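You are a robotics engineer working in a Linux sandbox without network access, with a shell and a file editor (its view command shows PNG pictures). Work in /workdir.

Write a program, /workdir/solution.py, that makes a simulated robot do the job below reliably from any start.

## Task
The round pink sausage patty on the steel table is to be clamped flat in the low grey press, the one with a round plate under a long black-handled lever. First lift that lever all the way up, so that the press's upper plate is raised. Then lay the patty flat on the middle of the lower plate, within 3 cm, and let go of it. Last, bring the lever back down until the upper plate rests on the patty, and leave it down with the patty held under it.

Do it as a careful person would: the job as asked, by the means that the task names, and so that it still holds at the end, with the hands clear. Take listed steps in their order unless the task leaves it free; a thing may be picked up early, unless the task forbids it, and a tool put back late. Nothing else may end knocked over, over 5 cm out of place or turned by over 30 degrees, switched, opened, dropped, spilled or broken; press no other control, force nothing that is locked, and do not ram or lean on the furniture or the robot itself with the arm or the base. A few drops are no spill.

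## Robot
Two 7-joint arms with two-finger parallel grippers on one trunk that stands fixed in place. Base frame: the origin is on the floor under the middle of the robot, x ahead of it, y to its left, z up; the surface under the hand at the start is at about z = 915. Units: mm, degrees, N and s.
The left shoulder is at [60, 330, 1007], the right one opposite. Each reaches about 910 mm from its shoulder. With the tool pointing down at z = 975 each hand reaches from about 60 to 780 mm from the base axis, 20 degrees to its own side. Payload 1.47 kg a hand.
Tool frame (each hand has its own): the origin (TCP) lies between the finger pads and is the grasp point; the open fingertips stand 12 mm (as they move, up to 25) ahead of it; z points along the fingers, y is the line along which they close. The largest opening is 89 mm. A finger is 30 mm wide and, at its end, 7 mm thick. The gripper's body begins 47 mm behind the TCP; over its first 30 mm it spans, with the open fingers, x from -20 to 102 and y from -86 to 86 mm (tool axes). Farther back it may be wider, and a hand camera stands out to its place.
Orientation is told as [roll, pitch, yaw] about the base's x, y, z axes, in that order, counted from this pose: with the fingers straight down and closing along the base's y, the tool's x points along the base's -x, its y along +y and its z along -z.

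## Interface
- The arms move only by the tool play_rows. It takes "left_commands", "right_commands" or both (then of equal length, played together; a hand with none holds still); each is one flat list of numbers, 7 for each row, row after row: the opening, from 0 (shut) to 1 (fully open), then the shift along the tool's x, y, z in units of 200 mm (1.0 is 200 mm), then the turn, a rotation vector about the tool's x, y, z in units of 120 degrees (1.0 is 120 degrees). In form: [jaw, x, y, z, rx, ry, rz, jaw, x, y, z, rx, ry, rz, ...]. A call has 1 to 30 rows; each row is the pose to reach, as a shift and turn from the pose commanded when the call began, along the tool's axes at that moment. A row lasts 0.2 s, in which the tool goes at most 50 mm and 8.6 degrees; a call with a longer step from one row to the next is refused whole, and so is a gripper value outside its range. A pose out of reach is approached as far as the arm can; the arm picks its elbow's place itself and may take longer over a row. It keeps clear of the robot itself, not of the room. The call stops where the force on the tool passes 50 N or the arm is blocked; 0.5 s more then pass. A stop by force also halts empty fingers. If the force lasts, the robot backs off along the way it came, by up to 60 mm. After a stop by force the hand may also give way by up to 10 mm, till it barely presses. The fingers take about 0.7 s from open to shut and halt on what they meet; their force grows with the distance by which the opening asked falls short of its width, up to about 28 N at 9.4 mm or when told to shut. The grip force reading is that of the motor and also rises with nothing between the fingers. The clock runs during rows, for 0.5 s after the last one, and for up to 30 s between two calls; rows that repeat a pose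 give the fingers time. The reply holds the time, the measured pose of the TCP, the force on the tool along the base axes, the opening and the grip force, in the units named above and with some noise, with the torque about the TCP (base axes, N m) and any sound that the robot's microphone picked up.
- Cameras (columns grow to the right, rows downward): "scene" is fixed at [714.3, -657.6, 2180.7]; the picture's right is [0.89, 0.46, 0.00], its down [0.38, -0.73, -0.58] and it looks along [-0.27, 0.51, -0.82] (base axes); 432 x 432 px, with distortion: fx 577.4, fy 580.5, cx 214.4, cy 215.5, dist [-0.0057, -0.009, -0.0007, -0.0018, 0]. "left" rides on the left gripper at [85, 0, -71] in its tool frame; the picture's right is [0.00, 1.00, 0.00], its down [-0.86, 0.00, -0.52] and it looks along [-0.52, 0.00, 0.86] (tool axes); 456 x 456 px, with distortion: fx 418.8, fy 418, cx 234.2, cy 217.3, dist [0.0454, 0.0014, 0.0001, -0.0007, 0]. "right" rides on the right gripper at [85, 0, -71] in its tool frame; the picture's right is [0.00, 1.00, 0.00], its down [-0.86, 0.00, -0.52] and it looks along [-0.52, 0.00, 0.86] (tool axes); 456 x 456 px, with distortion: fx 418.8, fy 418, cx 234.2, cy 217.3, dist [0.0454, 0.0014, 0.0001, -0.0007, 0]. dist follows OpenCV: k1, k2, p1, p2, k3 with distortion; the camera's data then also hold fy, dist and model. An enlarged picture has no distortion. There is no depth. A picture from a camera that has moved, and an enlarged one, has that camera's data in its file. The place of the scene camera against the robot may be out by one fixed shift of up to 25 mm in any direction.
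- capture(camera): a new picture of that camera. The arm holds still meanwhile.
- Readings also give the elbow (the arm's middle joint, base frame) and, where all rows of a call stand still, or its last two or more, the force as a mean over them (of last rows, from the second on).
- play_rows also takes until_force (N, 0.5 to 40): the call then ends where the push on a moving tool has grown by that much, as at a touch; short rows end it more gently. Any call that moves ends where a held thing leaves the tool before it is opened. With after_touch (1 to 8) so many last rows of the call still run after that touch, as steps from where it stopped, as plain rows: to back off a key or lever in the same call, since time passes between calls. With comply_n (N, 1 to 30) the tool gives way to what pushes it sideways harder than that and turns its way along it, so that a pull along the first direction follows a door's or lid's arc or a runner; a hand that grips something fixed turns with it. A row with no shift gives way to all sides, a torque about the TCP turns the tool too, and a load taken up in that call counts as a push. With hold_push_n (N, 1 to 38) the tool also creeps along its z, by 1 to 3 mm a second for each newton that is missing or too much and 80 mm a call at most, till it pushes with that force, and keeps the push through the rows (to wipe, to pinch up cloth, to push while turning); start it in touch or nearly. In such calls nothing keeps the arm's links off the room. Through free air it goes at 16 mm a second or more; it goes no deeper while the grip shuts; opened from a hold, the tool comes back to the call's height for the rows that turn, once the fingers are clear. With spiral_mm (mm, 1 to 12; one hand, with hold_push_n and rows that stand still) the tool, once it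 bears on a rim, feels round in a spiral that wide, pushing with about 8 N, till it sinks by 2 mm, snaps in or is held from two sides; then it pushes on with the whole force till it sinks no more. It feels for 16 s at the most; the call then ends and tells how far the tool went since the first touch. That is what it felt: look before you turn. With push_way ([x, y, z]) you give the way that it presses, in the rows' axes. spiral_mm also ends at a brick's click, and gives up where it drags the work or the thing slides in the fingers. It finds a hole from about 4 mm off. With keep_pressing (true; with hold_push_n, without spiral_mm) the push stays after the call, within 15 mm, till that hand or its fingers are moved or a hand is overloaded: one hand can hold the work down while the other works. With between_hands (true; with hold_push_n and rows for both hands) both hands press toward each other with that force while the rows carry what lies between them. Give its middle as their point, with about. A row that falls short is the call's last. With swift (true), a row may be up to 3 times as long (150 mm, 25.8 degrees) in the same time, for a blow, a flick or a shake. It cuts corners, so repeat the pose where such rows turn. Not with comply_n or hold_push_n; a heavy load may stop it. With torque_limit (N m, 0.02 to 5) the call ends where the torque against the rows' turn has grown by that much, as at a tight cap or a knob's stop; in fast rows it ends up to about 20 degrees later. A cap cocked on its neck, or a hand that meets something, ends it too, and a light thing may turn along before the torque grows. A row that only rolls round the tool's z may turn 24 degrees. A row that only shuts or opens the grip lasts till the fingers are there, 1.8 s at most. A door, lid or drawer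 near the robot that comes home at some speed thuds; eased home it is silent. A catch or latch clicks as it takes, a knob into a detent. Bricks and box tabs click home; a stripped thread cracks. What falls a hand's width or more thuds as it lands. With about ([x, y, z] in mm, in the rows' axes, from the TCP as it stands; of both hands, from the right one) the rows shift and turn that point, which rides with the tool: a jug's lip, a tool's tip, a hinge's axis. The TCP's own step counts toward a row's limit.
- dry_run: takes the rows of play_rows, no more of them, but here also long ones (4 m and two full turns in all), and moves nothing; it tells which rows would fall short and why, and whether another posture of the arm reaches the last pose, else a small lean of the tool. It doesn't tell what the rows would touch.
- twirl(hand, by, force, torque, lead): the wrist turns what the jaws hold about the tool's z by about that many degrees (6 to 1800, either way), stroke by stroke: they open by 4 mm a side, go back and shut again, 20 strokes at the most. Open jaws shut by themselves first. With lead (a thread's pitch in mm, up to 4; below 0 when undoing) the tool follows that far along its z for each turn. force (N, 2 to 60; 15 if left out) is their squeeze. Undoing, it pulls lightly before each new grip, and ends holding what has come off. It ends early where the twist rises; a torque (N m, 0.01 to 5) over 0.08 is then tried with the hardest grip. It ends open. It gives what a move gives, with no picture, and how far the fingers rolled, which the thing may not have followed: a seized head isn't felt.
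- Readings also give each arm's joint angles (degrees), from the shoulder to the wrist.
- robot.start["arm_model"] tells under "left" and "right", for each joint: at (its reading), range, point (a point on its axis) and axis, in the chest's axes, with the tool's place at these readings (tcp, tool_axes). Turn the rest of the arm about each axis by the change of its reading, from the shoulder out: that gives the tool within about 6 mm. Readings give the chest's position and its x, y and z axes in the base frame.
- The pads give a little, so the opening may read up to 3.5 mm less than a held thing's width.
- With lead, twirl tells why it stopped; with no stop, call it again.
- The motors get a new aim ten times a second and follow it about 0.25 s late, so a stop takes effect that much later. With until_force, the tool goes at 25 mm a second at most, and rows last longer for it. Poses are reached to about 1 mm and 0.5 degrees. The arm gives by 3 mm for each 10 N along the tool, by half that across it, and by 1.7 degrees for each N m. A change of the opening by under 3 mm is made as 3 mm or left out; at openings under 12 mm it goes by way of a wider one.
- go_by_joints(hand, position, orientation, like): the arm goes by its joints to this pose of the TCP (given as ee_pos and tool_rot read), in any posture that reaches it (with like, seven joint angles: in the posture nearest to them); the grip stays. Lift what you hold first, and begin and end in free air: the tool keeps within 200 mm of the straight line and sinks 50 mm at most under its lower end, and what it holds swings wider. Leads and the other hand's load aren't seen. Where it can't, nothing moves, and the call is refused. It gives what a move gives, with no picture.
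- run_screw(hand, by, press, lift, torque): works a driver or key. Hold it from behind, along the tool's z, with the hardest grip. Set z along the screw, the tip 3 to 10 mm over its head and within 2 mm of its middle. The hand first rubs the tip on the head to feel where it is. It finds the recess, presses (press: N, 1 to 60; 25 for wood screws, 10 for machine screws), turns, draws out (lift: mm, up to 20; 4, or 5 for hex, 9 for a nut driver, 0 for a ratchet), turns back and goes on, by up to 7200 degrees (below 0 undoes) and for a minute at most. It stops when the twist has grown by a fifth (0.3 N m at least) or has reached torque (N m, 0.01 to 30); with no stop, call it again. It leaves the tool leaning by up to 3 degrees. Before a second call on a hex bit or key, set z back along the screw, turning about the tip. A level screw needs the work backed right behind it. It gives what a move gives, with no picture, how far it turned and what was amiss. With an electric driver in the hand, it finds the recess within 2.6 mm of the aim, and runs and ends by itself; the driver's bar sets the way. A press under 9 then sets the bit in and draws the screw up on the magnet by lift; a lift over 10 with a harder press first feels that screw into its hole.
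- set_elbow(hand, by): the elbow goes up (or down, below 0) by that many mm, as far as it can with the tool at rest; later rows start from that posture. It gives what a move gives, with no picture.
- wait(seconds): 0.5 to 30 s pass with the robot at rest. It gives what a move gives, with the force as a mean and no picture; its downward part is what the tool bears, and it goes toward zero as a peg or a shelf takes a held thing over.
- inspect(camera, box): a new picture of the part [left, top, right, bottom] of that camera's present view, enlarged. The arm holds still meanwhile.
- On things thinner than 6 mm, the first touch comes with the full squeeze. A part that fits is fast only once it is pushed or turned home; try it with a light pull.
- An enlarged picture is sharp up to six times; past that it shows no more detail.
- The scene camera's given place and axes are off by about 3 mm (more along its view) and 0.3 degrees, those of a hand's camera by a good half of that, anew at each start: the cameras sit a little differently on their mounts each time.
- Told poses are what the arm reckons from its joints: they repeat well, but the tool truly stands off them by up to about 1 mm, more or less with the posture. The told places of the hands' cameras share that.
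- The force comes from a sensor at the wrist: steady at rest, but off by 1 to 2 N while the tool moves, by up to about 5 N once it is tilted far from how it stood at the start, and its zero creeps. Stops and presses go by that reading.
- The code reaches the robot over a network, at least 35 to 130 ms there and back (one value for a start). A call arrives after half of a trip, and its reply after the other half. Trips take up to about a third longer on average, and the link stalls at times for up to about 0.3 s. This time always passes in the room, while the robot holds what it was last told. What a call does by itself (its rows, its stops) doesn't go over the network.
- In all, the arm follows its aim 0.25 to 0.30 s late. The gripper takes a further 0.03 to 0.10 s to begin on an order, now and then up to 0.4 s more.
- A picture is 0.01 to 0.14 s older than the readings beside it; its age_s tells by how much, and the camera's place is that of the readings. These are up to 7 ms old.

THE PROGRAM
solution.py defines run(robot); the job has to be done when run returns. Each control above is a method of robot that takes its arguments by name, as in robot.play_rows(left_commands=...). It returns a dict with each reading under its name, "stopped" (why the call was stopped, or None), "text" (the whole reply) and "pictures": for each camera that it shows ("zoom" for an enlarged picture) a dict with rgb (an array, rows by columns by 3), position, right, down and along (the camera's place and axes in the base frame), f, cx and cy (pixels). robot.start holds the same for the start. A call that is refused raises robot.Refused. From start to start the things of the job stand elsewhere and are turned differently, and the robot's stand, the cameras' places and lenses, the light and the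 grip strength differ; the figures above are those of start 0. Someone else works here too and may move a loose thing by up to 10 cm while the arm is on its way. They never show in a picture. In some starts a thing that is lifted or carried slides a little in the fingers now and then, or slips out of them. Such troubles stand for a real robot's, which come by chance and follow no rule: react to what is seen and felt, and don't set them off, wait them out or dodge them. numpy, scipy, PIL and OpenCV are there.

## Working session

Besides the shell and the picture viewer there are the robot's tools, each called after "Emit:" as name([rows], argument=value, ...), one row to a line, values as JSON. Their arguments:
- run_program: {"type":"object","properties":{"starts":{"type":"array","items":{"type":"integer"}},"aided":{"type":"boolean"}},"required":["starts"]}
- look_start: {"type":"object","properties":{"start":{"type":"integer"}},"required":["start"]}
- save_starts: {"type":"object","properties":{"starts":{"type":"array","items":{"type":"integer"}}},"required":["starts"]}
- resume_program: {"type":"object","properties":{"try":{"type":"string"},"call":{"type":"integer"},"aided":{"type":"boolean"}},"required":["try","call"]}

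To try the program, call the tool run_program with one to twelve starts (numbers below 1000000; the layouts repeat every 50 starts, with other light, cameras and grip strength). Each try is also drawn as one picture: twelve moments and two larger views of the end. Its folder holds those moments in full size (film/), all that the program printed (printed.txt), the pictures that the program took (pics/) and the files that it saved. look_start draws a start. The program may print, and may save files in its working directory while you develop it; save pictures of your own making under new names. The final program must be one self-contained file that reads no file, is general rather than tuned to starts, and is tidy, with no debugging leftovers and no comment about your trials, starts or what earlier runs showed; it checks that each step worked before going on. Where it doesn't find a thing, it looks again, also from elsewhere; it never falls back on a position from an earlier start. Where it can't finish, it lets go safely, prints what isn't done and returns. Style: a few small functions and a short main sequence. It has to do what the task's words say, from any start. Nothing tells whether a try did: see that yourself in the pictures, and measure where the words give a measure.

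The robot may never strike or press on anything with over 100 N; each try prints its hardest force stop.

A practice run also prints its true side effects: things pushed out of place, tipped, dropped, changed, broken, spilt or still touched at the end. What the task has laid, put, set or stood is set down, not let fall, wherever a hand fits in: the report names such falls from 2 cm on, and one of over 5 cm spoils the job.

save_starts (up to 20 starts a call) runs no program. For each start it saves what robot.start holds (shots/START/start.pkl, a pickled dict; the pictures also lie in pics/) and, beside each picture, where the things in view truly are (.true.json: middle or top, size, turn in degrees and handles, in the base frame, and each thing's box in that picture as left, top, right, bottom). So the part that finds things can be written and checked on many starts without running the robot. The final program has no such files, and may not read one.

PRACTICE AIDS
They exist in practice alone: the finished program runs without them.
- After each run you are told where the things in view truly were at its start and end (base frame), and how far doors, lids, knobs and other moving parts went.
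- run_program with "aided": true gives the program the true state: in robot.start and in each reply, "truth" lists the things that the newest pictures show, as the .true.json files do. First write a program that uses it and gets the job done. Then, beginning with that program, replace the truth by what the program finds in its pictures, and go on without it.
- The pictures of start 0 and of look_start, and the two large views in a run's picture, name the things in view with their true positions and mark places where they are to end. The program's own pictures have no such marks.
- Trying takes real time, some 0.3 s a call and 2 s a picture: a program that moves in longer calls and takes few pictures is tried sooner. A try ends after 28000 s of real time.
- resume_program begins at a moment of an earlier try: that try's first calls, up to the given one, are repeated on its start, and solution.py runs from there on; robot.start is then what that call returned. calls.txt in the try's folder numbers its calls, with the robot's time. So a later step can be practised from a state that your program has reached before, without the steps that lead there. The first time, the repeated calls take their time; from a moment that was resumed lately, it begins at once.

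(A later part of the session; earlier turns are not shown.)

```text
#127 play n6 186.7 l [297.9, 46.9, 1010.5] [68.1, -18.5, 171.8] F [-0.1, -0.5, 0.7] op 55.5 0.0 q [ 55 -30 -36 154  63  61 -11] 
#128 go_b dq1 188.8 l [308.1, 124.8, 1184.7] [56.4, 5.6, 161.0] F [0.1, -0.2, 0.2] op 55.5 0.1 q [ 35 -39 -23 130  42  86  -8] 
#129 go_b dq0 190.1 l [238.2, 246.8, 1290.4] [26.2, 15.1, 160.9] F [0.5, -0.4, -0.1] op 55.5 0.1 q [ 18 -47 -12 105  21 110  -4] 
#130 go_b dq0 191.3 l [80.6, 329.9, 1355.0] [0.3, 20.1, 180.0] F [0.3, 0.0, -0.1] op 55.5 0.0 q [  0 -55   0  80   0 135   0] 
>> work_lever True angle -0.2 [4.1s]
#131 capture {'camera': 'scene'}
>> lever_angle -2.0  [0.0s]
#132 capture {'camera': 'scene'}
   disc [389.7 476.5 915. ] 0.33
>> find_patty None  [0.2s]
>> is_clamped True  [0.2s]

start 4: the program ran to its end; ended at 310 s after 211 calls; force stops 0; side effects: none; picture: runs/012_start4/film.png
truly, at the start (base frame, mm): tortilla press lever middle [474.0, -103.0, 978.0], turned to 95.0 degrees (shut 0.0, open 102.0); sausage patty middle [627.0, 159.0, 921.0], turned 130.0 degrees; tortilla press plate top [558.0, -103.0, 930.0], turned -90.0 degrees; orange half middle [424.0, 272.0, 933.0], turned -90.0 degrees; juice glass middle [415.0, 487.0, 958.0], turned -90.0 degrees; citrus press lever middle [666.0, 318.0, 1294.0], turned to -0.0 degrees (shut 0.0, open 110.0); orange half middle [448.0, 186.0, 933.0], turned -90.0 degrees
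truly, at the end (base frame, mm): tortilla press lever middle [473.0, -103.0, 965.0], turned to 99.3 degrees (shut 0.0, open 102.0); sausage patty middle [561.0, -107.0, 936.0], turned 172.0 degrees; tortilla press plate top [558.0, -103.0, 930.0], turned -90.0 degrees
truly, parts that move: tortilla press lever turns from 0 (shut) to 102 (open) degrees: 95 at the start, -0 to 100.2 on the way, 99.3 at the end; citrus press lever turns from 0 (shut) to 110 (open) degrees: -0 at the start, -0 to -0 on the way, -0 at the end; rolling pin drawer slides from 0 (shut) to 338 (open) mm: 0 at the start, 0 to 0 on the way, 0 at the end; scoop drawer slides from 0 (shut) to 338 (open) mm: 0 at the start, 0 to 0 on the way, 0 at the end
988.1] [81.2, -14.2, 176.4] F [3.8, 2.7, 18.5] op 33.7 9.6 q [ 10  -8  29 148 114  66 -39] 
#193 play n1 286.6 l [305.3, -98.0, 985.2] [81.3, -13.6, 176.2] F [3.5, 2.9, 18.9] op 33.7 9.6 q [ 10  -7  29 148 114  66 -40] 
#194 play n1 287.4 l [305.3, -97.7, 983.5] [81.1, -13.3, 176.5] F [3.0, 3.2, 20.0] op 34.0 10.1 q [ 10  -7  29 148 114  65 -40] 
#195 play n1 288.2 l [305.5, -98.1, 981.8] [81.2, -12.3, 176.1] F [2.5, 3.8, 22.8] op 34.3 11.8 q [ 10  -6  29 148 114  65 -42] 
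#196 play n1 289.0 l [305.3, -98.1, 980.5] [81.3, -12.0, 176.4] F [3.1, 3.4, 25.1] op 34.9 13.1 q [ 10  -6  29 148 115  65 -42] 
#197 play n1 289.8 l [305.1, -97.5, 981.0] [79.8, -13.7, 176.6] F [2.9, 0.2, 15.4] op 33.2 7.9 q [ 10  -7  29 148 113  64 -39] 
#198 play n1 290.6 l [305.2, -97.8, 981.9] [79.7, -13.8, 176.7] F [3.2, -4.2, 6.6] op 31.6 3.6 q [ 10  -7  29 148 113  64 -39] 
#199 play n1 291.4 l [305.9, -95.6, 983.4] [80.2, -14.0, 176.5] F [0.4, -2.5, 4.1] op 31.3 1.7 q [ 10  -7  29 148 113  65 -39] 
#200 play n1 292.2 l [308.4, -95.8, 984.1] [79.8, -13.7, 176.6] F [0.3, -0.1, 1.5] op 30.4 1.0 q [ 10  -7  29 148 112  64 -38] 
#201 play n3 293.6 l [308.4, -95.8, 984.3] [79.8, -13.8, 176.6] F [0.4, -0.2, -0.3] op 56.4 0.1 q [ 10  -7  29 148 112  64 -38] 
#202 play n6 297.6 l [316.5, -12.2, 998.3] [79.8, -13.8, 176.7] F [0.3, -0.1, -0.6] op 56.4 0.1 q [  4 -17  19 155 100  76 -34] 
#203 go_b dq0 299.1 l [276.8, 18.1, 1164.8] [61.7, 6.3, 151.9] F [0.4, -0.1, -0.3] op 56.4 0.0 q [  3 -30  12 130  66  95 -22] 
#204 go_b dq1 300.6 l [218.0, 152.4, 1267.1] [24.0, 9.5, 149.7] F [0.1, 0.0, -0.4] op 56.4 0.1 q [  3 -43   6 105  33 115 -11] 
#205 go_b dq0 302.2 l [80.0, 330.4, 1355.4] [-0.2, 20.1, 179.9] F [0.3, 0.3, -0.6] op 56.4 0.1 q [  0 -55   0  80   0 135   0] 
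#206 go_b dq33 305.7 r [97.9, -321.8, 1425.4] [-40.0, 38.1, 153.6] F [0.6, 0.6, -1.2] op 88.7 0.0 q [  2 -65 -10  88  18 110  19] 
#207 go_b dq1 307.5 r [41.5, -265.8, 1444.0] [-43.9, 32.0, -169.7] F [-0.2, 0.2, -3.0] op 88.7 0.1 q [ 52 -63  -2  83  16 109  39] 
#208 go_b dq1 308.8 r [82.4, -288.8, 1393.2] [-17.9, 31.4, -173.0] F [0.6, 0.4, -1.5] op 88.7 0.0 q [ 25 -59  -2  81   9 122  18] 
#209 go_b dq0 310.1 r [80.1, -330.2, 1355.1] [0.2, 20.1, -179.9] F [0.4, 0.2, -0.3] op 88.7 0.1 q [  0 -55   0  80   0 135   0] 
>> work_lever True angle 0.1 [2.9s]
#210 capture {'camera': 'scene'}
>> lever_angle 1.0  [0.0s]
#211 capture {'camera': 'scene'}
   disc [630.1 202.8 915. ] 0.31
>> find_patty None  [0.3s]
>> is_clamped True  [0.4s]

start 5: the program ran to its end; ended at 188 s after 125 calls; force stops 0; side effects: none; picture: runs/012_start5/film.png
truly, at the start (base frame, mm): tortilla press lever middle [441.0, -105.0, 978.0], turned to 95.0 degrees (shut 0.0, open 102.0); sausage patty middle [665.0, -14.0, 921.0], turned -8.0 degrees; tortilla press plate top [524.0, -114.0, 930.0], turned -96.0 degrees; juice glass middle [450.0, 488.0, 958.0], turned -96.0 degrees; citrus press lever middle [680.0, 291.0, 1294.0], turned to -0.0 degrees (shut 0.0, open 110.0); orange half middle [419.0, 137.0, 933.0], turned -96.0 degrees; can opener crank middle [511.0, -509.0, 1274.0], turned to 0.0 degrees (shut 0.0, open 360.0); orange half middle [434.0, 49.0, 933.0], turned -96.0 degrees; can opener head middle [521.0, -456.0, 1147.0], slid to 0.0 (shut 0.0, open 85.0)
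truly, at the end (base frame, mm): tortilla press lever middle [440.0, -105.0, 966.0], turned to 99.2 degrees (shut 0.0, open 102.0); sausage patty middle [525.0, -109.0, 936.0], turned 4.0 degrees; tortilla press plate top [524.0, -114.0, 930.0], turned -96.0 degrees
truly, parts that move: tortilla press lever turns from 0 (shut) to 102 (open) degrees: 95 at the start, -0 to 100.1 on the way, 99.2 at the end; citrus press lever turns from 0 (shut) to 110 (open) degrees: -0 at the start, -0 to -0 on the way, -0 at the end; can opener crank turns from 0 (shut) to 360 (open) degrees: 0 at the start, 0 to 0 on the way, 0 at the end; can opener head slides from 0 (shut) to 85 (open) mm: 0 at the start, 0 to 0 on the way, 0 at the end; rolling pin drawer slides from 0 (shut) to 338 (open) mm: 0 at the start, 0 to 0 on the way, 0 at the end; scoop drawer slides from 0 (shut) to 338 (open) mm: 0 at the start, 0 to 0 on the way, 0 at the end
80.1, 1002.1] [83.1, -16.5, 169.2] F [-0.6, 2.3, 16.7] op 32.8 6.6 q [ 30 -10   6 150 105  71 -35] 
#107 play n1 168.0 l [279.4, -79.9, 998.9] [82.9, -16.3, 169.0] F [-0.4, 1.8, 16.3] op 32.4 6.9 q [ 30  -9   6 150 104  71 -35] 
#108 play n1 168.9 l [278.9, -79.9, 995.9] [82.9, -15.7, 169.2] F [-1.0, 2.7, 16.5] op 32.8 6.1 q [ 30  -9   6 150 105  71 -37] 
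#109 play n1 169.7 l [278.7, -79.7, 993.0] [82.9, -15.1, 169.1] F [-0.5, 2.1, 16.9] op 32.8 7.0 q [ 30  -8   6 150 105  71 -38] 
#110 play n1 170.6 l [278.7, -79.9, 990.3] [82.9, -14.5, 169.2] F [-0.9, 2.4, 16.6] op 32.8 6.6 q [ 30  -8   6 150 106  71 -39] 
#111 play n1 171.5 l [278.2, -79.8, 987.4] [82.9, -14.5, 169.2] F [-0.8, 2.6, 16.8] op 32.8 6.9 q [ 30  -8   6 150 106  71 -39] 
#112 play n1 172.3 l [278.0, -80.0, 984.8] [82.8, -13.9, 169.4] F [-0.6, 2.5, 17.5] op 32.8 7.3 q [ 30  -7   6 151 106  71 -40] 
#113 play n1 173.2 l [278.2, -79.8, 982.5] [82.8, -13.2, 169.0] F [-1.0, 2.4, 18.2] op 32.8 7.3 q [ 30  -7   6 150 106  71 -41] 
#114 play n1 174.1 l [278.1, -79.8, 981.1] [82.9, -12.6, 169.1] F [-1.2, 3.4, 20.2] op 33.2 8.4 q [ 30  -7   6 150 106  71 -42] 
#115 play n1 174.9 l [278.1, -80.0, 979.8] [83.1, -12.0, 169.0] F [-1.8, 4.4, 23.5] op 34.0 9.8 q [ 30  -6   6 151 106  71 -43] 
#116 play n1 175.8 l [277.7, -79.3, 980.9] [81.3, -13.8, 169.6] F [-0.4, 2.9, 14.1] op 32.4 5.2 q [ 30  -8   7 150 105  69 -40] 
#117 play n1 176.7 l [276.8, -80.8, 982.1] [81.2, -13.9, 169.5] F [0.3, 1.0, 9.2] op 31.2 3.1 q [ 30  -8   7 150 105  69 -39] 
#118 play n1 177.5 l [276.2, -80.7, 983.1] [81.4, -13.9, 169.5] F [-0.2, -0.2, 5.4] op 30.8 1.8 q [ 30  -8   7 150 105  69 -39] 
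#119 play n3 179.2 l [276.4, -80.6, 982.0] [81.4, -13.9, 169.4] F [-2.0, 0.9, 3.3] op 56.0 0.0 q [ 30  -8   7 150 105  69 -40] 
#120 play n6 183.3 l [294.9, 1.8, 995.1] [81.4, -13.9, 169.5] F [-1.9, 1.2, 3.1] op 56.0 0.1 q [ 22 -15  -2 155  90  78 -36] 
#121 go_b dq1 184.8 l [277.3, 52.5, 1164.5] [63.3, 6.1, 148.8] F [-2.6, 0.5, 2.8] op 56.0 0.1 q [ 16 -28  -2 130  60  97 -24] 
#122 go_b dq1 186.4 l [223.2, 184.3, 1269.6] [26.2, 8.9, 149.6] F [-0.8, -1.3, 1.1] op 56.0 0.0 q [  9 -42  -1 105  30 116 -11] 
#123 go_b dq0 187.8 l [79.8, 330.7, 1355.7] [0.0, 20.0, 180.0] F [0.2, 0.1, -0.7] op 55.6 0.1 q [  0 -55   0  80   0 135   0] 
>> work_lever True angle 0.1 [3.1s]
#124 capture {'camera': 'scene'}
>> lever_angle -3.0  [0.0s]
#125 capture {'camera': 'scene'}
   disc [697.1 179.4 915. ] 0.06
>> find_patty None  [0.0s]
>> is_clamped True  [0.1s]

start 6: the program ran to its end; ended at 251 s after 160 calls; force stops 0; side effects: none; picture: runs/012_start6/film.png
truly, at the start (base frame, mm): tortilla press lever middle [448.0, -28.0, 978.0], turned to 95.0 degrees (shut 0.0, open 102.0); sausage patty middle [546.0, 101.0, 921.0], turned -130.0 degrees; tortilla press plate top [532.0, -24.0, 930.0], turned -87.0 degrees; citrus press lever middle [619.0, 402.0, 1294.0], turned to -0.0 degrees (shut 0.0, open 110.0); can opener head middle [584.0, -361.0, 1147.0], slid to 0.0 (shut 0.0, open 85.0); can opener crank middle [583.0, -415.0, 1274.0], turned to 0.0 degrees (shut 0.0, open 360.0); orange half middle [383.0, 298.0, 933.0], turned -87.0 degrees; orange half middle [411.0, 213.0, 933.0], turned -87.0 degrees; scoop drawer middle [512.0, 396.0, 799.0], slid to 0.0 (shut 0.0, open 338.0)
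truly, at the end (base frame, mm): tortilla press lever middle [447.0, -28.0, 966.0], turned to 99.3 degrees (shut 0.0, open 102.0); sausage patty middle [529.0, -19.0, 936.0], turned -158.0 degrees; tortilla press plate top [532.0, -24.0, 930.0], turned -87.0 degrees
truly, parts that move: tortilla press lever turns from 0 (shut) to 102 (open) degrees: 95 at the start, -0 to 100.1 on the way, 99.3 at the end; citrus press lever turns from 0 (shut) to 110 (open) degrees: -0 at the start, -0 to -0 on the way, -0 at the end; can opener head slides from 0 (shut) to 85 (open) mm: 0 at the start, 0 to 0 on the way, 0 at the end; can opener crank turns from 0 (shut) to 360 (open) degrees: 0 at the start, 0 to 0 on the way, 0 at the end; scoop drawer slides from 0 (shut) to 338 (open) mm: 0 at the start, 0 to 0 on the way, 0 at the end; rolling pin drawer slides from 0 (shut) to 338 (open) mm: 0 at the start, 0 to 0 on the way, 0 at the end
.3, 1005.1] [80.2, -19.2, 170.1] F [3.4, 0.6, 4.7] op 31.2 3.0 q [-22 -25  46 155 102  90 -26] 
#142 play n1 228.9 l [280.4, -29.8, 1002.3] [80.0, -18.6, 170.3] F [2.7, 1.4, 5.7] op 31.2 2.1 q [-22 -25  47 155 102  90 -27] 
#143 play n1 229.7 l [280.1, -29.8, 999.5] [79.9, -18.1, 170.6] F [3.1, 1.4, 5.5] op 31.6 2.5 q [-22 -25  47 156 102  90 -28] 
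#144 play n1 230.6 l [279.8, -30.0, 997.0] [79.9, -17.5, 170.4] F [4.0, -1.2, 6.0] op 31.6 3.7 q [-22 -24  47 156 102  89 -29] 
#145 play n1 231.4 l [279.5, -30.0, 994.2] [79.7, -17.0, 170.8] F [5.0, -1.2, 5.9] op 31.6 3.7 q [-22 -24  47 156 103  89 -29] 
#146 play n1 232.3 l [279.3, -29.9, 991.4] [79.6, -16.6, 170.7] F [4.1, -1.6, 6.2] op 31.6 3.7 q [-22 -24  48 156 103  88 -30] 
#147 play n1 233.2 l [279.1, -30.0, 988.9] [79.7, -16.1, 170.6] F [4.1, -1.4, 6.6] op 31.6 3.6 q [-22 -23  48 156 103  88 -31] 
#148 play n1 234.0 l [278.9, -29.8, 985.9] [79.6, -15.6, 170.4] F [4.0, -1.1, 7.8] op 32.0 4.2 q [-22 -23  48 156 103  88 -32] 
#149 play n1 234.8 l [278.9, -30.0, 984.4] [79.4, -15.3, 170.7] F [3.3, -0.3, 10.8] op 32.5 5.5 q [-22 -23  48 156 103  88 -33] 
#150 play n1 235.7 l [278.8, -30.2, 983.5] [79.9, -14.7, 170.3] F [2.2, 0.4, 14.7] op 32.8 8.1 q [-22 -22  48 156 103  88 -34] 
#151 play n1 236.8 l [278.7, -29.3, 984.7] [77.8, -16.2, 171.1] F [3.7, -1.7, 5.2] op 31.2 3.3 q [-23 -25  49 156 102  88 -30] 
#152 play n1 237.6 l [278.3, -29.6, 986.3] [77.9, -16.2, 170.6] F [2.1, -1.6, 2.2] op 30.8 1.8 q [-23 -24  49 156 102  88 -30] 
#153 play n3 239.3 l [276.9, -29.4, 985.4] [77.9, -16.2, 170.1] F [-0.1, -0.3, -0.3] op 56.0 0.0 q [-23 -24  49 156 101  88 -30] 
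#154 play n6 243.3 l [296.4, 51.9, 1001.9] [77.9, -16.2, 170.1] F [0.3, -0.1, -0.1] op 56.0 0.0 q [-30 -25  36 156  85  98 -31] 
#155 go_b dq1 245.8 l [255.5, 95.1, 1153.0] [58.8, -11.7, 158.0] F [0.1, -0.6, -0.6] op 56.0 0.0 q [-20 -36  17 132  61 116 -13] 
#156 go_b dq1 247.0 l [236.7, 139.0, 1210.0] [32.1, -2.8, 159.9] F [-0.1, -0.5, -0.1] op 56.0 0.0 q [-14 -42  13 115  42 117  -8] 
#157 go_b dq1 249.0 l [209.3, 202.7, 1295.7] [10.8, 11.6, 166.2] F [-0.1, -0.3, -0.4] op 56.0 0.1 q [ -5 -47   8  98  22 118  -2] 
#158 go_b dq0 250.3 l [80.2, 330.2, 1355.1] [0.1, 20.2, -179.9] F [0.0, -0.2, -0.1] op 56.0 0.1 q [  0 -55   0  80   0 135   0] 
>> work_lever True angle 0.5 [3.8s]
#159 capture {'camera': 'scene'}
>> lever_angle 1.0  [0.0s]
#160 capture {'camera': 'scene'}
   disc [ 539. -352.  925.] 0.44
>> find_patty None  [0.2s]
>> is_clamped True  [0.3s]

start 7: the program ran to its end; ended at 178 s after 93 calls; force stops 0; side effects: none; picture: runs/012_start7/film.png
truly, at the start (base frame, mm): tortilla press lever middle [770.0, 58.0, 978.0], turned to 95.0 degrees (shut 0.0, open 102.0); sausage patty middle [507.0, -333.0, 921.0], turned 130.0 degrees; tortilla press plate top [686.0, 62.0, 930.0], turned 88.0 degrees; citrus press lever middle [558.0, -353.0, 1294.0], turned to -0.0 degrees (shut 0.0, open 110.0); can of tomato soup middle [352.0, 381.0, 971.0], turned 85.0 degrees; can opener head middle [667.0, 403.0, 1147.0], slid to 0.0 (shut 0.0, open 85.0); can opener crank middle [673.0, 457.0, 1274.0], turned to 0.0 degrees (shut 0.0, open 360.0); dough ball middle [358.0, -124.0, 939.0], turned 88.0 degrees; can of tomato soup middle [354.0, 477.0, 971.0], turned 88.0 degrees; dough ball middle [365.0, 36.0, 939.0], turned 88.0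 degrees; dough ball middle [361.0, -44.0, 939.0], turned 88.0 degrees; small cookie sheet middle [361.0, -44.0, 927.0], turned 88.0 degrees
truly, at the end (base frame, mm): tortilla press lever middle [770.0, 58.0, 979.0], turned to 94.8 degrees (shut 0.0, open 102.0); sausage patty middle [507.0, -333.0, 921.0], turned 130.0 degrees; tortilla press plate top [686.0, 62.0, 930.0], turned 88.0 degrees
truly, parts that move: tortilla press lever turns from 0 (shut) to 102 (open) degrees: 95 at the start, 94.8 to 95 on the way, 94.8 at the end; citrus press lever turns from 0 (shut) to 110 (open) degrees: -0 at the start, -0 to -0 on the way, -0 at the end; can opener head slides from 0 (shut) to 85 (open) mm: 0 at the start, 0 to 0 on the way, 0 at the end; can opener crank turns from 0 (shut) to 360 (open) degrees: 0 at the start, 0 to 0 on the way, 0 at the end
q [ 30  41 -16  81 129  38 -69] 
#77 play n6 151.0 r [861.2, 47.1, 996.2] [-80.0, 30.0, 140.1] F [-0.8, 0.1, -0.5] op 56.0 0.0 q [ 30  65 -18  44 121  28 -50] 
#78 play n3 152.6 r [861.5, 46.9, 994.5] [-79.9, 30.0, 140.1] F [0.7, -1.7, -0.8] op 24.0 28.0 q [ 30  65 -18  44 121  28 -50] 
#79 play n3 154.1 r [861.3, 47.6, 997.3] [-79.9, 30.0, 140.1] F [-0.9, -0.2, -0.6] op 29.4 0.1 q [ 31  65 -18  44 120  28 -50] 
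#80 play n4 155.5 r [858.5, 42.9, 998.9] [-81.2, 32.8, 140.9] F [4.6, -1.2, -12.6] op 31.7 5.4 q [ 30  62 -17  48 123  31 -57] 
#81 play n4 157.5 r [856.0, 40.4, 998.4] [-81.3, 35.4, 142.4] F [1.7, -1.1, -5.6] op 30.4 2.6 q [ 29  61 -16  49 122  32 -61] stopped in row 4 (right hand): the arm was blocked (hand on something outside); the commanded pose is now the 
#82 play n4 159.4 r [856.4, 39.3, 999.4] [-81.5, 35.6, 141.9] F [2.1, -1.2, -4.8] op 30.4 2.5 q [ 28  61 -15  50 122  32 -62] stopped in row 4 (right hand): the arm was blocked (hand on something outside); the commanded pose is now the 
#83 play n2 160.5 r [860.4, 45.6, 998.7] [-80.7, 30.2, 139.9] F [-0.3, -3.8, -4.2] op 30.4 3.1 q [ 29  64 -15  45 120  28 -53] 
#84 play n3 162.4 r [860.4, 45.6, 998.8] [-80.6, 30.1, 139.9] F [-0.8, -0.2, -0.8] op 56.0 0.1 q [ 29  64 -15  45 120  28 -52] 
#85 play n6 166.4 r [800.6, -10.5, 1010.4] [-80.6, 30.1, 140.4] F [-0.6, -0.1, -1.0] op 56.0 0.1 q [ 27  41 -12  79 128  36 -70] 
#86 go_b dq3 169.3 r [700.5, 36.4, 1125.8] [-76.1, 44.3, 169.0] F [-0.3, -0.1, -0.1] op 56.0 0.1 q [ 28  25 -12  87 100  53 -65] 
#87 go_b dq5 170.7 r [560.9, 32.4, 1166.7] [-51.6, 47.0, -149.8] F [0.4, 0.5, -1.5] op 56.0 0.0 q [ 30   9 -13  95  70  69 -60] 
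#88 go_b dq7 172.3 r [433.2, -44.1, 1152.0] [-28.5, 30.5, -118.7] F [-0.2, 0.0, -0.5] op 56.0 0.0 q [ 30  -7 -12 103  40  84 -54] 
#89 go_b dq0 173.7 r [388.1, -151.0, 1282.0] [-29.5, 29.6, -152.1] F [-0.2, 0.4, -0.7] op 56.0 0.0 q [  9 -29  -3 104  37  88 -25] 
#90 go_b dq0 175.2 r [290.1, -218.4, 1360.5] [-34.6, 30.6, 170.9] F [-0.3, 0.0, -0.5] op 56.0 0.0 q [ -5 -51   0 106  32  92   5] 
#91 go_b dq1 176.5 r [192.6, -265.5, 1357.9] [-13.3, 26.8, -178.1] F [-0.3, 0.2, -0.5] op 56.0 0.1 q [ -3 -53   0  93  17 114   2] 
#92 go_b dq0 177.7 r [79.8, -330.8, 1355.7] [-0.1, 20.1, -180.0] F [0.4, 0.0, 0.0] op 56.0 0.0 q [  0 -55   0  80   0 135   0] 
>> work_lever False angle 6.1 [4.9s]
#93 capture {'camera': 'scene'}
>> lever_angle 5.0  [0.0s]
The patty is not clamped in the press: the lever stands at about 6 degrees, not at 100

start 22: the program ran to its end; ended at 251 s after 177 calls; force stops 0; side effects: none; picture: runs/012_start22/film.png
truly, at the start (base frame, mm): tortilla press lever middle [461.0, -109.0, 978.0], turned to 95.0 degrees (shut 0.0, open 102.0); sausage patty middle [347.0, -83.0, 921.0], turned -177.0 degrees; tortilla press plate top [545.0, -110.0, 930.0], turned -91.0 degrees; juice glass middle [414.0, 482.0, 958.0], turned -91.0 degrees; citrus press lever middle [662.0, 308.0, 1294.0], turned to -0.0 degrees (shut 0.0, open 110.0); orange half middle [349.0, 166.0, 933.0], turned -91.0 degrees; orange half middle [372.0, 79.0, 933.0], turned -91.0 degrees
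truly, at the end (base frame, mm): tortilla press lever middle [655.0, -112.0, 1124.0], turned to -0.0 degrees (shut 0.0, open 102.0); sausage patty middle [545.0, -112.0, 936.0], turned -163.0 degrees; tortilla press plate top [545.0, -110.0, 930.0], turned -91.0 degrees
truly, parts that move: tortilla press lever turns from 0 (shut) to 102 (open) degrees: 95 at the start, -0 to 100.1 on the way, -0 at the end; citrus press lever turns from 0 (shut) to 110 (open) degrees: -0 at the start, -0 to -0 on the way, -0 at the end; can opener crank turns from 0 (shut) to 360 (open) degrees: 0 at the start, 0 to 0 on the way, 0 at the end; rolling pin drawer slides from 0 (shut) to 338 (open) mm: 0 at the start, 0 to 0 on the way, 0 at the end; scoop drawer slides from 0 (shut) to 338 (open) mm: 0 at the start, 0 to 0 on the way, 0 at the end
8 room -0.01 choice [43. 11. 37.  0. 61. 43.] q [  5. -21.  38. 101.  19. 134.   2.]  [0.1s]
>> search Plan right score -9.40 room -0.01 choice [81. 19. 23. 87. 55. 52.] q [-16. -53. -15. 107.  95.  43. -38.]  [0.1s]
>> search Plan left score -9.13 room -0.01 choice [53. 59. 68. 28. 60. 46.] q [-29.   6.  14.  80.  62. 146.  16.]  [0.2s]
>> search Plan right score -9.31 room -0.00 choice [19. 63. 36. 11. 34. 25.] q [14. 46. -3. 90. 11. 68. 13.]  [0.2s]
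>> search Plan left score -9.19 room -0.00 choice [34. 76. 41. 13. 56. 63.] q [  6. -32. -49.  85. -93.  71. 127.]  [0.1s]
>> search Plan right score -9.36 room -0.01 choice [82. 14. 33. 29. 31. 64.] q [ 14. -55. -75.  44. 115. 131.  47.]  [0.1s]
>> search Plan left score -9.14 room -0.01 choice [53. 34. 26. 11. 58. 52.] q [ 79.   7.  15.  63.  71. 121. -13.]  [0.2s]
>> search Plan right score -9.31 room -0.00 choice [19. 61. 42.  4. 51. 19.] q [ 73. -33.   4.  66.   6.  74. -83.]  [0.3s]
>> search Plan left score -9.17 room -0.00 choice [42. 27. 72. 20. 16. 44.] q [-46. -40. -11.  74. -41. 119.   1.]  [0.1s]
>> search Plan right score -9.31 room -0.00 choice [81. 19. 58.  2. 57. 11.] q [-59. -59.  28. 130. -52. 139.   7.]  [0.1s]
>> search Plan left score -9.12 room -0.00 choice [46. 64. 34.  0. 67. 42.] q [ -4.  45.  46.  89. -37. 135. -53.]  [0.2s]
>> search Plan right score -9.33 room -0.01 choice [19. 65. 28. 18. 18. 54.] q [ -7. -49. -21.  93. -49. 104. -15.]  [0.2s]
>> search Plan left score -9.14 room -0.01 choice [52. 66. 38. 53. 48. 49.] q [ -1. -27. -27.  77. -66.  55. -14.]  [0.1s]
>> search Plan right score -9.29 room -0.01 choice [19. 63. 37. 12. 60. 24.] q [  4. -55. -20. 101. -36. 106.  39.]  [0.1s]
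>> search Plan left score -9.11 room -0.01 choice [56. 71. 45. 15. 53. 48.] q [ 32. -18. -29.  65. -58. 133. -62.]  [0.2s]
>> search Plan right score -9.33 room -0.01 choice [19. 66. 75.  2. 79. 51.] q [-10. -30.  10.  88. -77.  88. -61.]  [0.2s]
>> search Plan left score -9.15 room -0.01 choice [47. 59. 52.  9. 38. 25.] q [-73. -24.   2.  46.  88. 129.  -4.]  [0.1s]
>> search Plan right score -9.33 room -0.03 choice [19. 64. 39. 34. 38. 61.] q [-12.   4. -53.  64.  -5. 141.  30.]  [0.1s]
>> search Plan left score -9.10 room -0.01 choice [51. 49. 70. 22. 52. 53.] q [  5. -33.  -1.  83.  38.  26.  -9.]  [0.2s]
>> search Plan right score -9.32 room -0.00 choice [81. 18. 63. 58. 33. 51.] q [  8.  -3.  -6.  83.  12. 125.  26.]  [0.2s]
The patty is not clamped in the press: no hand can reach the patty

start 23: the program ran to its end; ended at 97 s after 60 calls; force stops 0; side effects: none; picture: runs/012_start23/film.png
truly, at the start (base frame, mm): tortilla press lever middle [750.0, 225.0, 978.0], turned to 95.0 degrees (shut 0.0, open 102.0); sausage patty middle [507.0, -190.0, 921.0], turned 40.0 degrees; tortilla press plate top [667.0, 219.0, 930.0], turned 94.0 degrees; citrus press lever middle [584.0, -207.0, 1294.0], turned to -0.0 degrees (shut 0.0, open 110.0); blender plug middle [298.0, -506.0, 990.0], turned 94.0 degrees; blender cord middle [354.0, -532.0, 928.0]; blender middle [497.0, -573.0, 990.0], turned 94.0 degrees; dough ball middle [360.0, -1.0, 939.0], turned 94.0 degrees; dough ball middle [350.0, 159.0, 939.0], turned 94.0 degrees
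truly, at the end (base frame, mm): tortilla press lever middle [557.0, 212.0, 1124.0], turned to -0.0 degrees (shut 0.0, open 102.0); sausage patty middle [507.0, -190.0, 921.0], turned 40.0 degrees; tortilla press plate top [667.0, 219.0, 930.0], turned 94.0 degrees
truly, parts that move: tortilla press lever turns from 0 (shut) to 102 (open) degrees: 95 at the start, -0 to 95 on the way, -0 at the end; citrus press lever turns from 0 (shut) to 110 (open) degrees: -0 at the start, -0 to -0 on the way, -0 at the end; can opener head slides from 0 (shut) to 85 (open) mm: 0 at the start, 0 to 0 on the way, 0 at the end; rolling pin drawer slides from 0 (shut) to 338 (open) mm: 0 at the start, 0 to 0 on the way, 0 at the end
.01 choice [52. 38. 53.  4. 49. 46.] q [-87. -42. -18.  50. -44.  64.  26.]  [0.4s]
>> search Plan right score -9.28 room -0.02 choice [78. 10. 57. 17. 64. 62.] q [-66.  10.  -5. 120.   5. 134. -60.]  [0.2s]
>> search Plan left score 0.82 room 1.00 choice [59. 79. 66. 52. 40. 55.] q [ 19.  45.  55.  60. -36.  81.   1.]  [0.7s]
>> search Plan right score 0.85 room 1.00 choice [46. 45. 50. 34. 45. 60.] q [  33.   -5.  -14.  114.   -4.   68. -139.]  [0.7s]
>> search Plan left score -9.12 room -0.01 choice [40. 13. 53. 16. 59. 68.] q [-70. -28.  -9. 112.   3. 132.   1.]  [0.3s]
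>> search Plan right score -9.31 room -0.01 choice [78. 24. 35. 23. 59. 64.] q [  50.    9.  -39.   88.  -32.   88. -133.]  [0.1s]
>> search Plan left score -9.06 room -0.00 choice [53. 49. 64.  1. 55. 47.] q [ -0. -15.  16.  24. -30. 145.   9.]  [0.5s]
>> search Plan right score -9.22 room -0.01 choice [22. 41. 78.  4. 50. 48.] q [ -5. -43.  33.  63.  -1. 132. -83.]  [0.2s]
>> search Plan left score 0.83 room 1.00 choice [64. 81. 48. 56. 46. 44.] q [41. 26. 10. 78. -3. 62. -5.]  [0.7s]
>> search Plan right score 0.91 room 1.00 choice [42. 38. 42.  0. 50. 47.] q [   9.   -4.   13.  114.   -7.   68. -106.]  [0.7s]
>> search Plan left score -9.18 room -0.01 choice [40. 30. 74.  7. 59. 72.] q [ 82. -30.  70. 109.  46. 112.   4.]  [0.1s]
>> search Plan right score -9.30 room -0.02 choice [21. 59. 58. 27. 57. 68.] q [ 14.  14.  51.  86.  32. 126. -11.]  [0.1s]
>> search Plan left score -9.11 room -0.01 choice [59. 85. 40.  4. 46. 36.] q [ -8. -12.  -2.  84. 111. 141.   3.]  [0.3s]
>> search Plan right score -9.25 room -0.00 choice [79. 91. 72.  3. 42. 38.] q [  0.  20.  23.  99.  14. 108.  28.]  [0.2s]
>> search Plan left score 0.82 room 1.00 choice [63. 81. 65. 51. 44. 45.] q [ 25.  30.  33.  76. -17.  65.   1.]  [0.7s]
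>> search Plan right score 0.90 room 1.00 choice [44. 44. 51.  6. 53. 49.] q [  -4.   -7.   23.  117.   -2.   65. -137.]  [0.6s]
>> search Plan left score -9.14 room -0.01 choice [48. 91. 57. 29. 56. 33.] q [33. 14. -5. 91.  2. 78. 10.]  [0.3s]
>> search Plan right score -9.32 room -0.03 choice [21. 44. 71.  2. 76. 45.] q [ 36. -40.  49.  67.  77. 120. -85.]  [0.1s]
>> search Plan left score -9.11 room -0.01 choice [42. 97. 28.  0. 54. 43.] q [ 46.  12. -36.  77.  12.  94.  25.]  [0.5s]
>> search Plan right score -9.32 room -0.01 choice [20. 46. 65. 10. 50. 31.] q [-71.  -1.   4. 141.   7.  32.  42.]  [0.2s]
The patty is not clamped in the press: no hand can reach the patty

start 30: the program ran to its end; ended at 187 s after 98 calls; force stops 0; side effects: none; picture: runs/012_start30/film.png
truly, at the start (base frame, mm): tortilla press lever middle [735.0, 227.0, 978.0], turned to 95.0 degrees (shut 0.0, open 102.0); sausage patty middle [436.0, -147.0, 921.0], turned 104.0 degrees; tortilla press plate top [652.0, 218.0, 930.0], turned 96.0 degrees; citrus press lever middle [587.0, -211.0, 1294.0], turned to -0.0 degrees (shut 0.0, open 110.0); blender plug middle [314.0, -522.0, 990.0], turned 96.0 degrees; blender cord middle [371.0, -546.0, 928.0]; blender middle [517.0, -581.0, 990.0], turned 96.0 degrees; dough ball middle [355.0, -15.0, 939.0], turned 96.0 degrees; dough ball middle [338.0, 144.0, 939.0], turned 96.0 degrees
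truly, at the end (base frame, mm): tortilla press lever middle [735.0, 227.0, 979.0], turned to 94.6 degrees (shut 0.0, open 102.0); sausage patty middle [436.0, -147.0, 921.0], turned 104.0 degrees; tortilla press plate top [652.0, 218.0, 930.0], turned 96.0 degrees
truly, parts that move: tortilla press lever turns from 0 (shut) to 102 (open) degrees: 95 at the start, 94.6 to 95 on the way, 94.6 at the end; citrus press lever turns from 0 (shut) to 110 (open) degrees: -0 at the start, -0 to -0 on the way, -0 at the end; can opener head slides from 0 (shut) to 85 (open) mm: 0 at the start, 0 to 0 on the way, 0 at the end; rolling pin drawer slides from 0 (shut) to 338 (open) mm: 0 at the start, 0 to 0 on the way, 0 at the end
op 55.9 0.0 q [-18  40  12  84 107  53 -66] 
#82 play n6 158.7 l [895.6, 249.3, 1015.3] [88.1, 25.6, -132.5] F [0.5, 0.0, -0.2] op 55.9 0.1 q [ -9  54  11  61 104  45 -59] 
#83 play n3 160.3 l [895.5, 248.7, 1015.9] [88.2, 25.6, -132.5] F [-0.7, -0.4, 1.1] op 23.6 26.2 q [ -9  54  11  61 104  45 -59] 
#84 play n3 161.8 l [895.7, 248.9, 1015.2] [88.2, 25.6, -132.5] F [0.4, 0.0, -0.1] op 30.0 0.0 q [ -9  54  11  61 104  45 -59] 
#85 play n4 163.2 l [891.0, 248.8, 1019.5] [89.3, 27.3, -132.3] F [11.6, 0.8, -14.9] op 33.1 8.2 q [-10  53  12  63 106  46 -63] 
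#86 play n4 165.1 l [885.1, 250.8, 1015.9] [91.1, 29.4, -131.6] F [3.8, 0.5, -4.5] op 30.4 2.8 q [-11  52  13  65 107  47 -68] stopped in row 4 (left hand): the arm was blocked (hand on something outside); the commanded pose is now the m
#87 play n5 167.8 l [886.0, 251.6, 1017.4] [90.8, 29.3, -131.9] F [3.7, 0.8, -4.8] op 31.2 3.0 q [-11  53  13  65 106  47 -67] stopped in row 5 (left hand): the arm was blocked (hand on something outside); the commanded pose is now the m
#88 play n1 168.6 l [893.6, 247.0, 1019.5] [88.6, 25.8, -132.1] F [-0.2, 2.2, -1.9] op 30.8 1.1 q [-10  54  13  62 104  44 -60] 
#89 play n3 170.0 l [893.9, 245.9, 1018.8] [88.7, 25.8, -132.2] F [0.3, 0.0, -0.3] op 55.6 0.1 q [-10  54  13  62 104  44 -61] 
#90 play n6 174.1 l [830.7, 302.3, 1020.6] [88.6, 25.8, -132.1] F [0.3, 0.0, -0.1] op 55.6 0.1 q [-19  40  14  83 107  52 -68] 
#91 go_b dq2 177.3 l [639.4, 74.7, 1259.2] [71.2, 48.0, -174.6] F [0.3, 0.1, -0.3] op 55.6 0.1 q [  5   6   2  93  80  62 -53] 
#92 go_b dq0 178.8 l [378.2, 67.9, 1391.7] [47.5, 55.9, 150.3] F [0.7, 0.0, 0.2] op 55.6 0.2 q [ 33 -29 -13 103  53  72 -38] 
#93 go_b dq28 180.9 l [237.6, 217.7, 1383.5] [44.7, 57.6, 138.2] F [0.5, 0.1, -0.2] op 55.6 0.1 q [ 31 -51 -25 110  47  97 -40] 
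#94 go_b dq0 182.2 l [210.3, 235.4, 1391.9] [64.3, 42.1, 165.3] F [0.5, -0.1, -0.3] op 55.6 0.0 q [ 30 -59 -24 114  46  94 -14] 
#95 go_b dq1 184.4 l [200.1, 245.6, 1418.6] [77.2, 29.3, -176.3] F [0.3, -0.1, -0.3] op 55.6 0.0 q [  2 -56 -22 115  64 105  -4] 
#96 go_b dq1 185.8 l [150.2, 257.3, 1353.8] [31.3, 23.8, 170.4] F [0.2, 0.1, 0.3] op 55.6 0.1 q [ -1 -55 -11  97  33 121  -3] 
#97 go_b dq0 187.3 l [80.0, 330.4, 1355.6] [0.1, 20.1, 179.9] F [-0.1, 0.3, 0.0] op 55.6 0.1 q [  0 -55   0  80   0 135   0] 
>> work_lever False angle 5.6 [5.2s]
#98 capture {'camera': 'scene'}
>> lever_angle 5.0  [0.0s]
The patty is not clamped in the press: the lever stands at about 6 degrees, not at 100

start 41: the program ran to its end; ended at 289 s after 180 calls; force stops 0; side effects: none; picture: runs/012_start41/film.png
truly, at the start (base frame, mm): tortilla press lever middle [432.0, -126.0, 978.0], turned to 95.0 degrees (shut 0.0, open 102.0); sausage patty middle [685.0, 220.0, 921.0], turned -154.0 degrees; tortilla press plate top [516.0, -128.0, 930.0], turned -91.0 degrees; juice glass middle [390.0, 465.0, 958.0], turned -91.0 degrees; citrus press lever middle [636.0, 289.0, 1294.0], turned to -0.0 degrees (shut 0.0, open 110.0); orange half middle [496.0, 145.0, 933.0], turned -91.0 degrees; strawberry middle [454.0, 632.0, 947.0], turned -91.0 degrees; orange half middle [518.0, 59.0, 933.0], turned -91.0 degrees
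truly, at the end (base frame, mm): tortilla press lever middle [431.0, -126.0, 966.0], turned to 99.3 degrees (shut 0.0, open 102.0); sausage patty middle [517.0, -131.0, 936.0], turned 154.0 degrees; tortilla press plate top [516.0, -128.0, 930.0], turned -91.0 degrees
truly, parts that move: tortilla press lever turns from 0 (shut) to 102 (open) degrees: 95 at the start, -0 to 100 on the way, 99.3 at the end; citrus press lever turns from 0 (shut) to 110 (open) degrees: -0 at the start, -0 to -0 on the way, -0 at the end; can opener head slides from 0 (shut) to 85 (open) mm: 0 at the start, 0 to 0 on the way, 0 at the end; rolling pin drawer slides from 0 (shut) to 338 (open) mm: 0 at the start, 0 to 0 on the way, 0 at the end; scoop drawer slides from 0 (shut) to 338 (open) mm: 0 at the start, 0 to 0 on the way, 0 at the end
, 1006.0] [79.4, -18.8, 168.0] F [1.9, -0.3, 5.6] op 31.3 2.5 q [ 68  -8 -25 144 103  61 -30] 
#162 play n1 269.0 l [269.2, -116.3, 1003.5] [79.1, -18.4, 168.4] F [2.7, -1.0, 4.8] op 31.3 2.0 q [ 69  -8 -24 144 103  60 -30] 
#163 play n1 269.8 l [269.0, -116.4, 1000.4] [79.3, -17.9, 168.0] F [1.7, -0.7, 5.7] op 31.3 2.7 q [ 68  -7 -25 145 104  61 -32] 
#164 play n1 270.6 l [268.6, -116.3, 997.3] [79.0, -17.5, 168.3] F [1.9, -0.3, 5.7] op 31.3 2.8 q [ 69  -7 -24 145 104  61 -32] 
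#165 play n1 271.4 l [268.5, -116.2, 994.4] [78.9, -16.8, 168.4] F [2.4, -0.9, 5.2] op 31.3 2.5 q [ 69  -7 -24 145 104  61 -33] 
#166 play n1 272.3 l [268.1, -116.4, 991.4] [78.9, -16.3, 168.3] F [2.4, -1.2, 5.0] op 31.3 2.3 q [ 68  -6 -24 145 105  61 -34] 
#167 play n1 273.1 l [267.9, -116.1, 988.4] [78.7, -16.0, 168.6] F [2.5, -0.8, 5.8] op 31.3 2.4 q [ 68  -6 -24 145 105  61 -35] 
#168 play n1 273.9 l [267.9, -116.3, 986.1] [79.0, -15.4, 168.2] F [2.6, -0.9, 6.8] op 31.6 3.2 q [ 68  -6 -24 145 105  62 -36] 
#169 play n1 274.6 l [267.4, -116.5, 983.7] [78.9, -15.0, 168.4] F [1.3, 0.5, 8.0] op 31.6 3.7 q [ 68  -6 -24 145 106  61 -37] 
#170 play n1 275.4 l [267.4, -116.3, 982.5] [79.0, -14.3, 168.3] F [1.6, 0.4, 10.7] op 32.5 4.6 q [ 68  -5 -24 145 106  62 -38] 
#171 play n1 276.2 l [267.6, -116.5, 981.7] [79.3, -13.8, 168.3] F [0.8, 1.7, 13.2] op 32.8 6.2 q [ 68  -5 -24 146 106  62 -39] 
#172 play n1 277.0 l [267.6, -116.2, 982.2] [77.3, -15.7, 168.1] F [0.4, 0.2, 6.7] op 31.6 3.0 q [ 68  -5 -24 145 104  60 -35] 
#173 play n1 277.8 l [267.4, -115.9, 984.1] [77.5, -15.7, 167.9] F [2.0, -1.3, 3.2] op 30.7 1.7 q [ 68  -6 -24 145 103  61 -34] 
#174 play n3 279.2 l [266.2, -115.8, 982.9] [77.5, -15.7, 167.4] F [0.2, 0.4, 0.8] op 56.0 0.0 q [ 68  -5 -24 145 103  61 -35] 
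#175 play n6 283.2 l [288.3, -35.4, 1000.1] [77.5, -15.7, 167.6] F [0.2, 0.4, 0.5] op 56.0 0.1 q [ 64 -16 -34 151  87  64 -30] 
#176 go_b dq1 284.7 l [292.2, 42.9, 1203.1] [68.3, 9.6, 150.4] F [0.0, 0.3, 0.8] op 56.0 0.0 q [ 42 -29 -22 127  58  88 -20] 
#177 go_b dq0 286.8 l [235.3, 199.1, 1296.2] [31.4, 15.6, 149.1] F [0.3, 0.1, 0.3] op 56.0 0.1 q [ 22 -42 -11 104  29 111 -10] 
#178 go_b dq0 288.3 l [80.8, 328.8, 1355.4] [0.1, 20.1, -179.9] F [1.0, 0.2, 0.2] op 56.0 0.1 q [  0 -55   0  80   0 135   0] 
>> work_lever True angle 0.2 [3.3s]
#179 capture {'camera': 'scene'}
>> lever_angle -1.0  [0.0s]
#180 capture {'camera': 'scene'}
   disc [ 503.9 -456.8  925. ] 0.33
>> find_patty None  [0.5s]
>> is_clamped True  [0.5s]

start 49: the program ran to its end; ended at 206 s after 135 calls; force stops 0; side effects: none; picture: runs/012_start49/film.png
truly, at the start (base frame, mm): tortilla press lever middle [404.0, -103.0, 978.0], turned to 95.0 degrees (shut 0.0, open 102.0); sausage patty middle [350.0, -42.0, 921.0], turned 96.0 degrees; tortilla press plate top [488.0, -103.0, 930.0], turned -90.0 degrees; citrus press lever middle [602.0, 316.0, 1294.0], turned to -0.0 degrees (shut 0.0, open 110.0); juice glass middle [353.0, 488.0, 958.0], turned -90.0 degrees; orange half middle [392.0, 170.0, 933.0], turned -90.0 degrees; orange half middle [416.0, 84.0, 933.0], turned -90.0 degrees; can opener head middle [520.0, -444.0, 1147.0], slid to 0.0 (shut 0.0, open 85.0)
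truly, at the end (base frame, mm): tortilla press lever middle [404.0, -103.0, 966.0], turned to 99.2 degrees (shut 0.0, open 102.0); sausage patty middle [491.0, -100.0, 936.0], turned 125.0 degrees; tortilla press plate top [488.0, -103.0, 930.0], turned -90.0 degrees
truly, parts that move: tortilla press lever turns from 0 (shut) to 102 (open) degrees: 95 at the start, -0 to 100.1 on the way, 99.2 at the end; citrus press lever turns from 0 (shut) to 110 (open) degrees: -0 at the start, -0 to -0 on the way, -0 at the end; can opener head slides from 0 (shut) to 85 (open) mm: 0 at the start, 0 to 0 on the way, 0 at the end; rolling pin drawer slides from 0 (shut) to 338 (open) mm: 0 at the start, 0 to 0 on the way, 0 at the end
42.8, -96.4, 1001.9] [79.5, -18.5, 168.0] F [3.4, 0.6, 9.5] op 31.9 5.1 q [ 14 -15  29 151 108  70 -29] 
#117 play n1 183.8 l [242.6, -96.8, 999.0] [79.3, -18.0, 167.8] F [3.6, 0.3, 9.3] op 31.9 4.6 q [ 14 -14  29 151 107  70 -29] 
#118 play n1 184.6 l [242.2, -96.6, 996.3] [79.0, -17.7, 168.0] F [3.6, -0.2, 9.3] op 31.9 5.1 q [ 14 -14  29 151 107  70 -30] 
#119 play n1 185.5 l [242.0, -96.7, 993.4] [79.2, -16.8, 167.9] F [3.8, 0.4, 9.3] op 31.9 4.8 q [ 14 -14  29 152 108  70 -32] 
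#120 play n1 186.3 l [241.9, -96.6, 991.0] [78.8, -16.5, 167.8] F [3.5, 1.0, 9.4] op 31.9 5.2 q [ 14 -14  29 152 108  70 -32] 
#121 play n1 187.2 l [241.5, -96.8, 988.0] [78.6, -16.0, 168.0] F [3.6, -1.8, 9.4] op 31.9 5.1 q [ 14 -13  30 152 108  69 -33] 
#122 play n1 188.1 l [241.3, -96.6, 985.2] [78.7, -15.7, 168.2] F [3.6, -1.9, 9.9] op 31.9 5.8 q [ 14 -13  30 152 108  69 -34] 
#123 play n1 188.9 l [241.0, -96.7, 982.8] [78.4, -15.1, 167.9] F [2.7, -0.4, 11.4] op 32.3 6.2 q [ 14 -12  30 152 108  69 -35] 
#124 play n1 189.8 l [241.0, -96.9, 981.2] [78.5, -14.5, 167.9] F [2.4, 0.5, 14.6] op 32.7 7.4 q [ 14 -12  30 152 108  69 -36] 
#125 play n1 191.2 l [241.3, -97.1, 979.9] [78.4, -14.1, 167.9] F [3.0, 0.3, 16.3] op 33.1 8.6 q [ 14 -12  30 152 108  68 -36] 
#126 play n1 192.1 l [241.1, -96.7, 980.6] [77.3, -15.5, 168.0] F [4.2, -2.2, 7.6] op 31.9 4.3 q [ 14 -13  30 152 107  68 -34] 
#127 play n1 192.9 l [239.5, -95.9, 982.4] [77.3, -16.1, 168.2] F [2.5, -0.6, 3.2] op 31.2 2.1 q [ 14 -13  30 152 107  68 -32] 
#128 play n1 193.8 l [239.6, -96.1, 983.5] [77.4, -15.5, 167.7] F [0.3, -0.3, 1.9] op 30.8 1.3 q [ 14 -13  30 152 107  68 -33] 
#129 play n3 195.2 l [239.5, -96.0, 983.0] [77.4, -15.5, 167.7] F [0.0, 0.2, -0.3] op 55.5 0.0 q [ 14 -13  30 152 107  68 -33] 
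#130 play n6 200.1 l [262.4, -16.4, 1000.6] [77.4, -15.6, 167.7] F [0.0, 0.1, -0.3] op 55.5 0.1 q [  5 -22  21 157  93  81 -29] 
#131 go_b dq0 201.6 l [243.9, 25.1, 1149.8] [56.7, 1.9, 148.1] F [0.1, -0.2, -0.5] op 55.5 0.2 q [  4 -33  14 131  62  99 -19] 
#132 go_b dq1 203.0 l [205.7, 159.6, 1259.9] [21.7, 7.2, 150.7] F [-0.1, -0.6, -0.3] op 55.5 0.2 q [  3 -44   6 106  31 116  -9] 
#133 go_b dq0 205.3 l [81.0, 329.5, 1355.4] [0.0, 20.1, 180.0] F [-0.1, -0.2, 0.1] op 55.5 0.1 q [  0 -55   0  80   0 135   0] 
>> work_lever True angle -0.1 [2.3s]
#134 capture {'camera': 'scene'}
>> lever_angle -3.5  [0.0s]
#135 capture {'camera': 'scene'}
   disc [626.4 237.8 915. ] 0.03
>> find_patty None  [0.1s]
>> is_clamped True  [0.1s]
```

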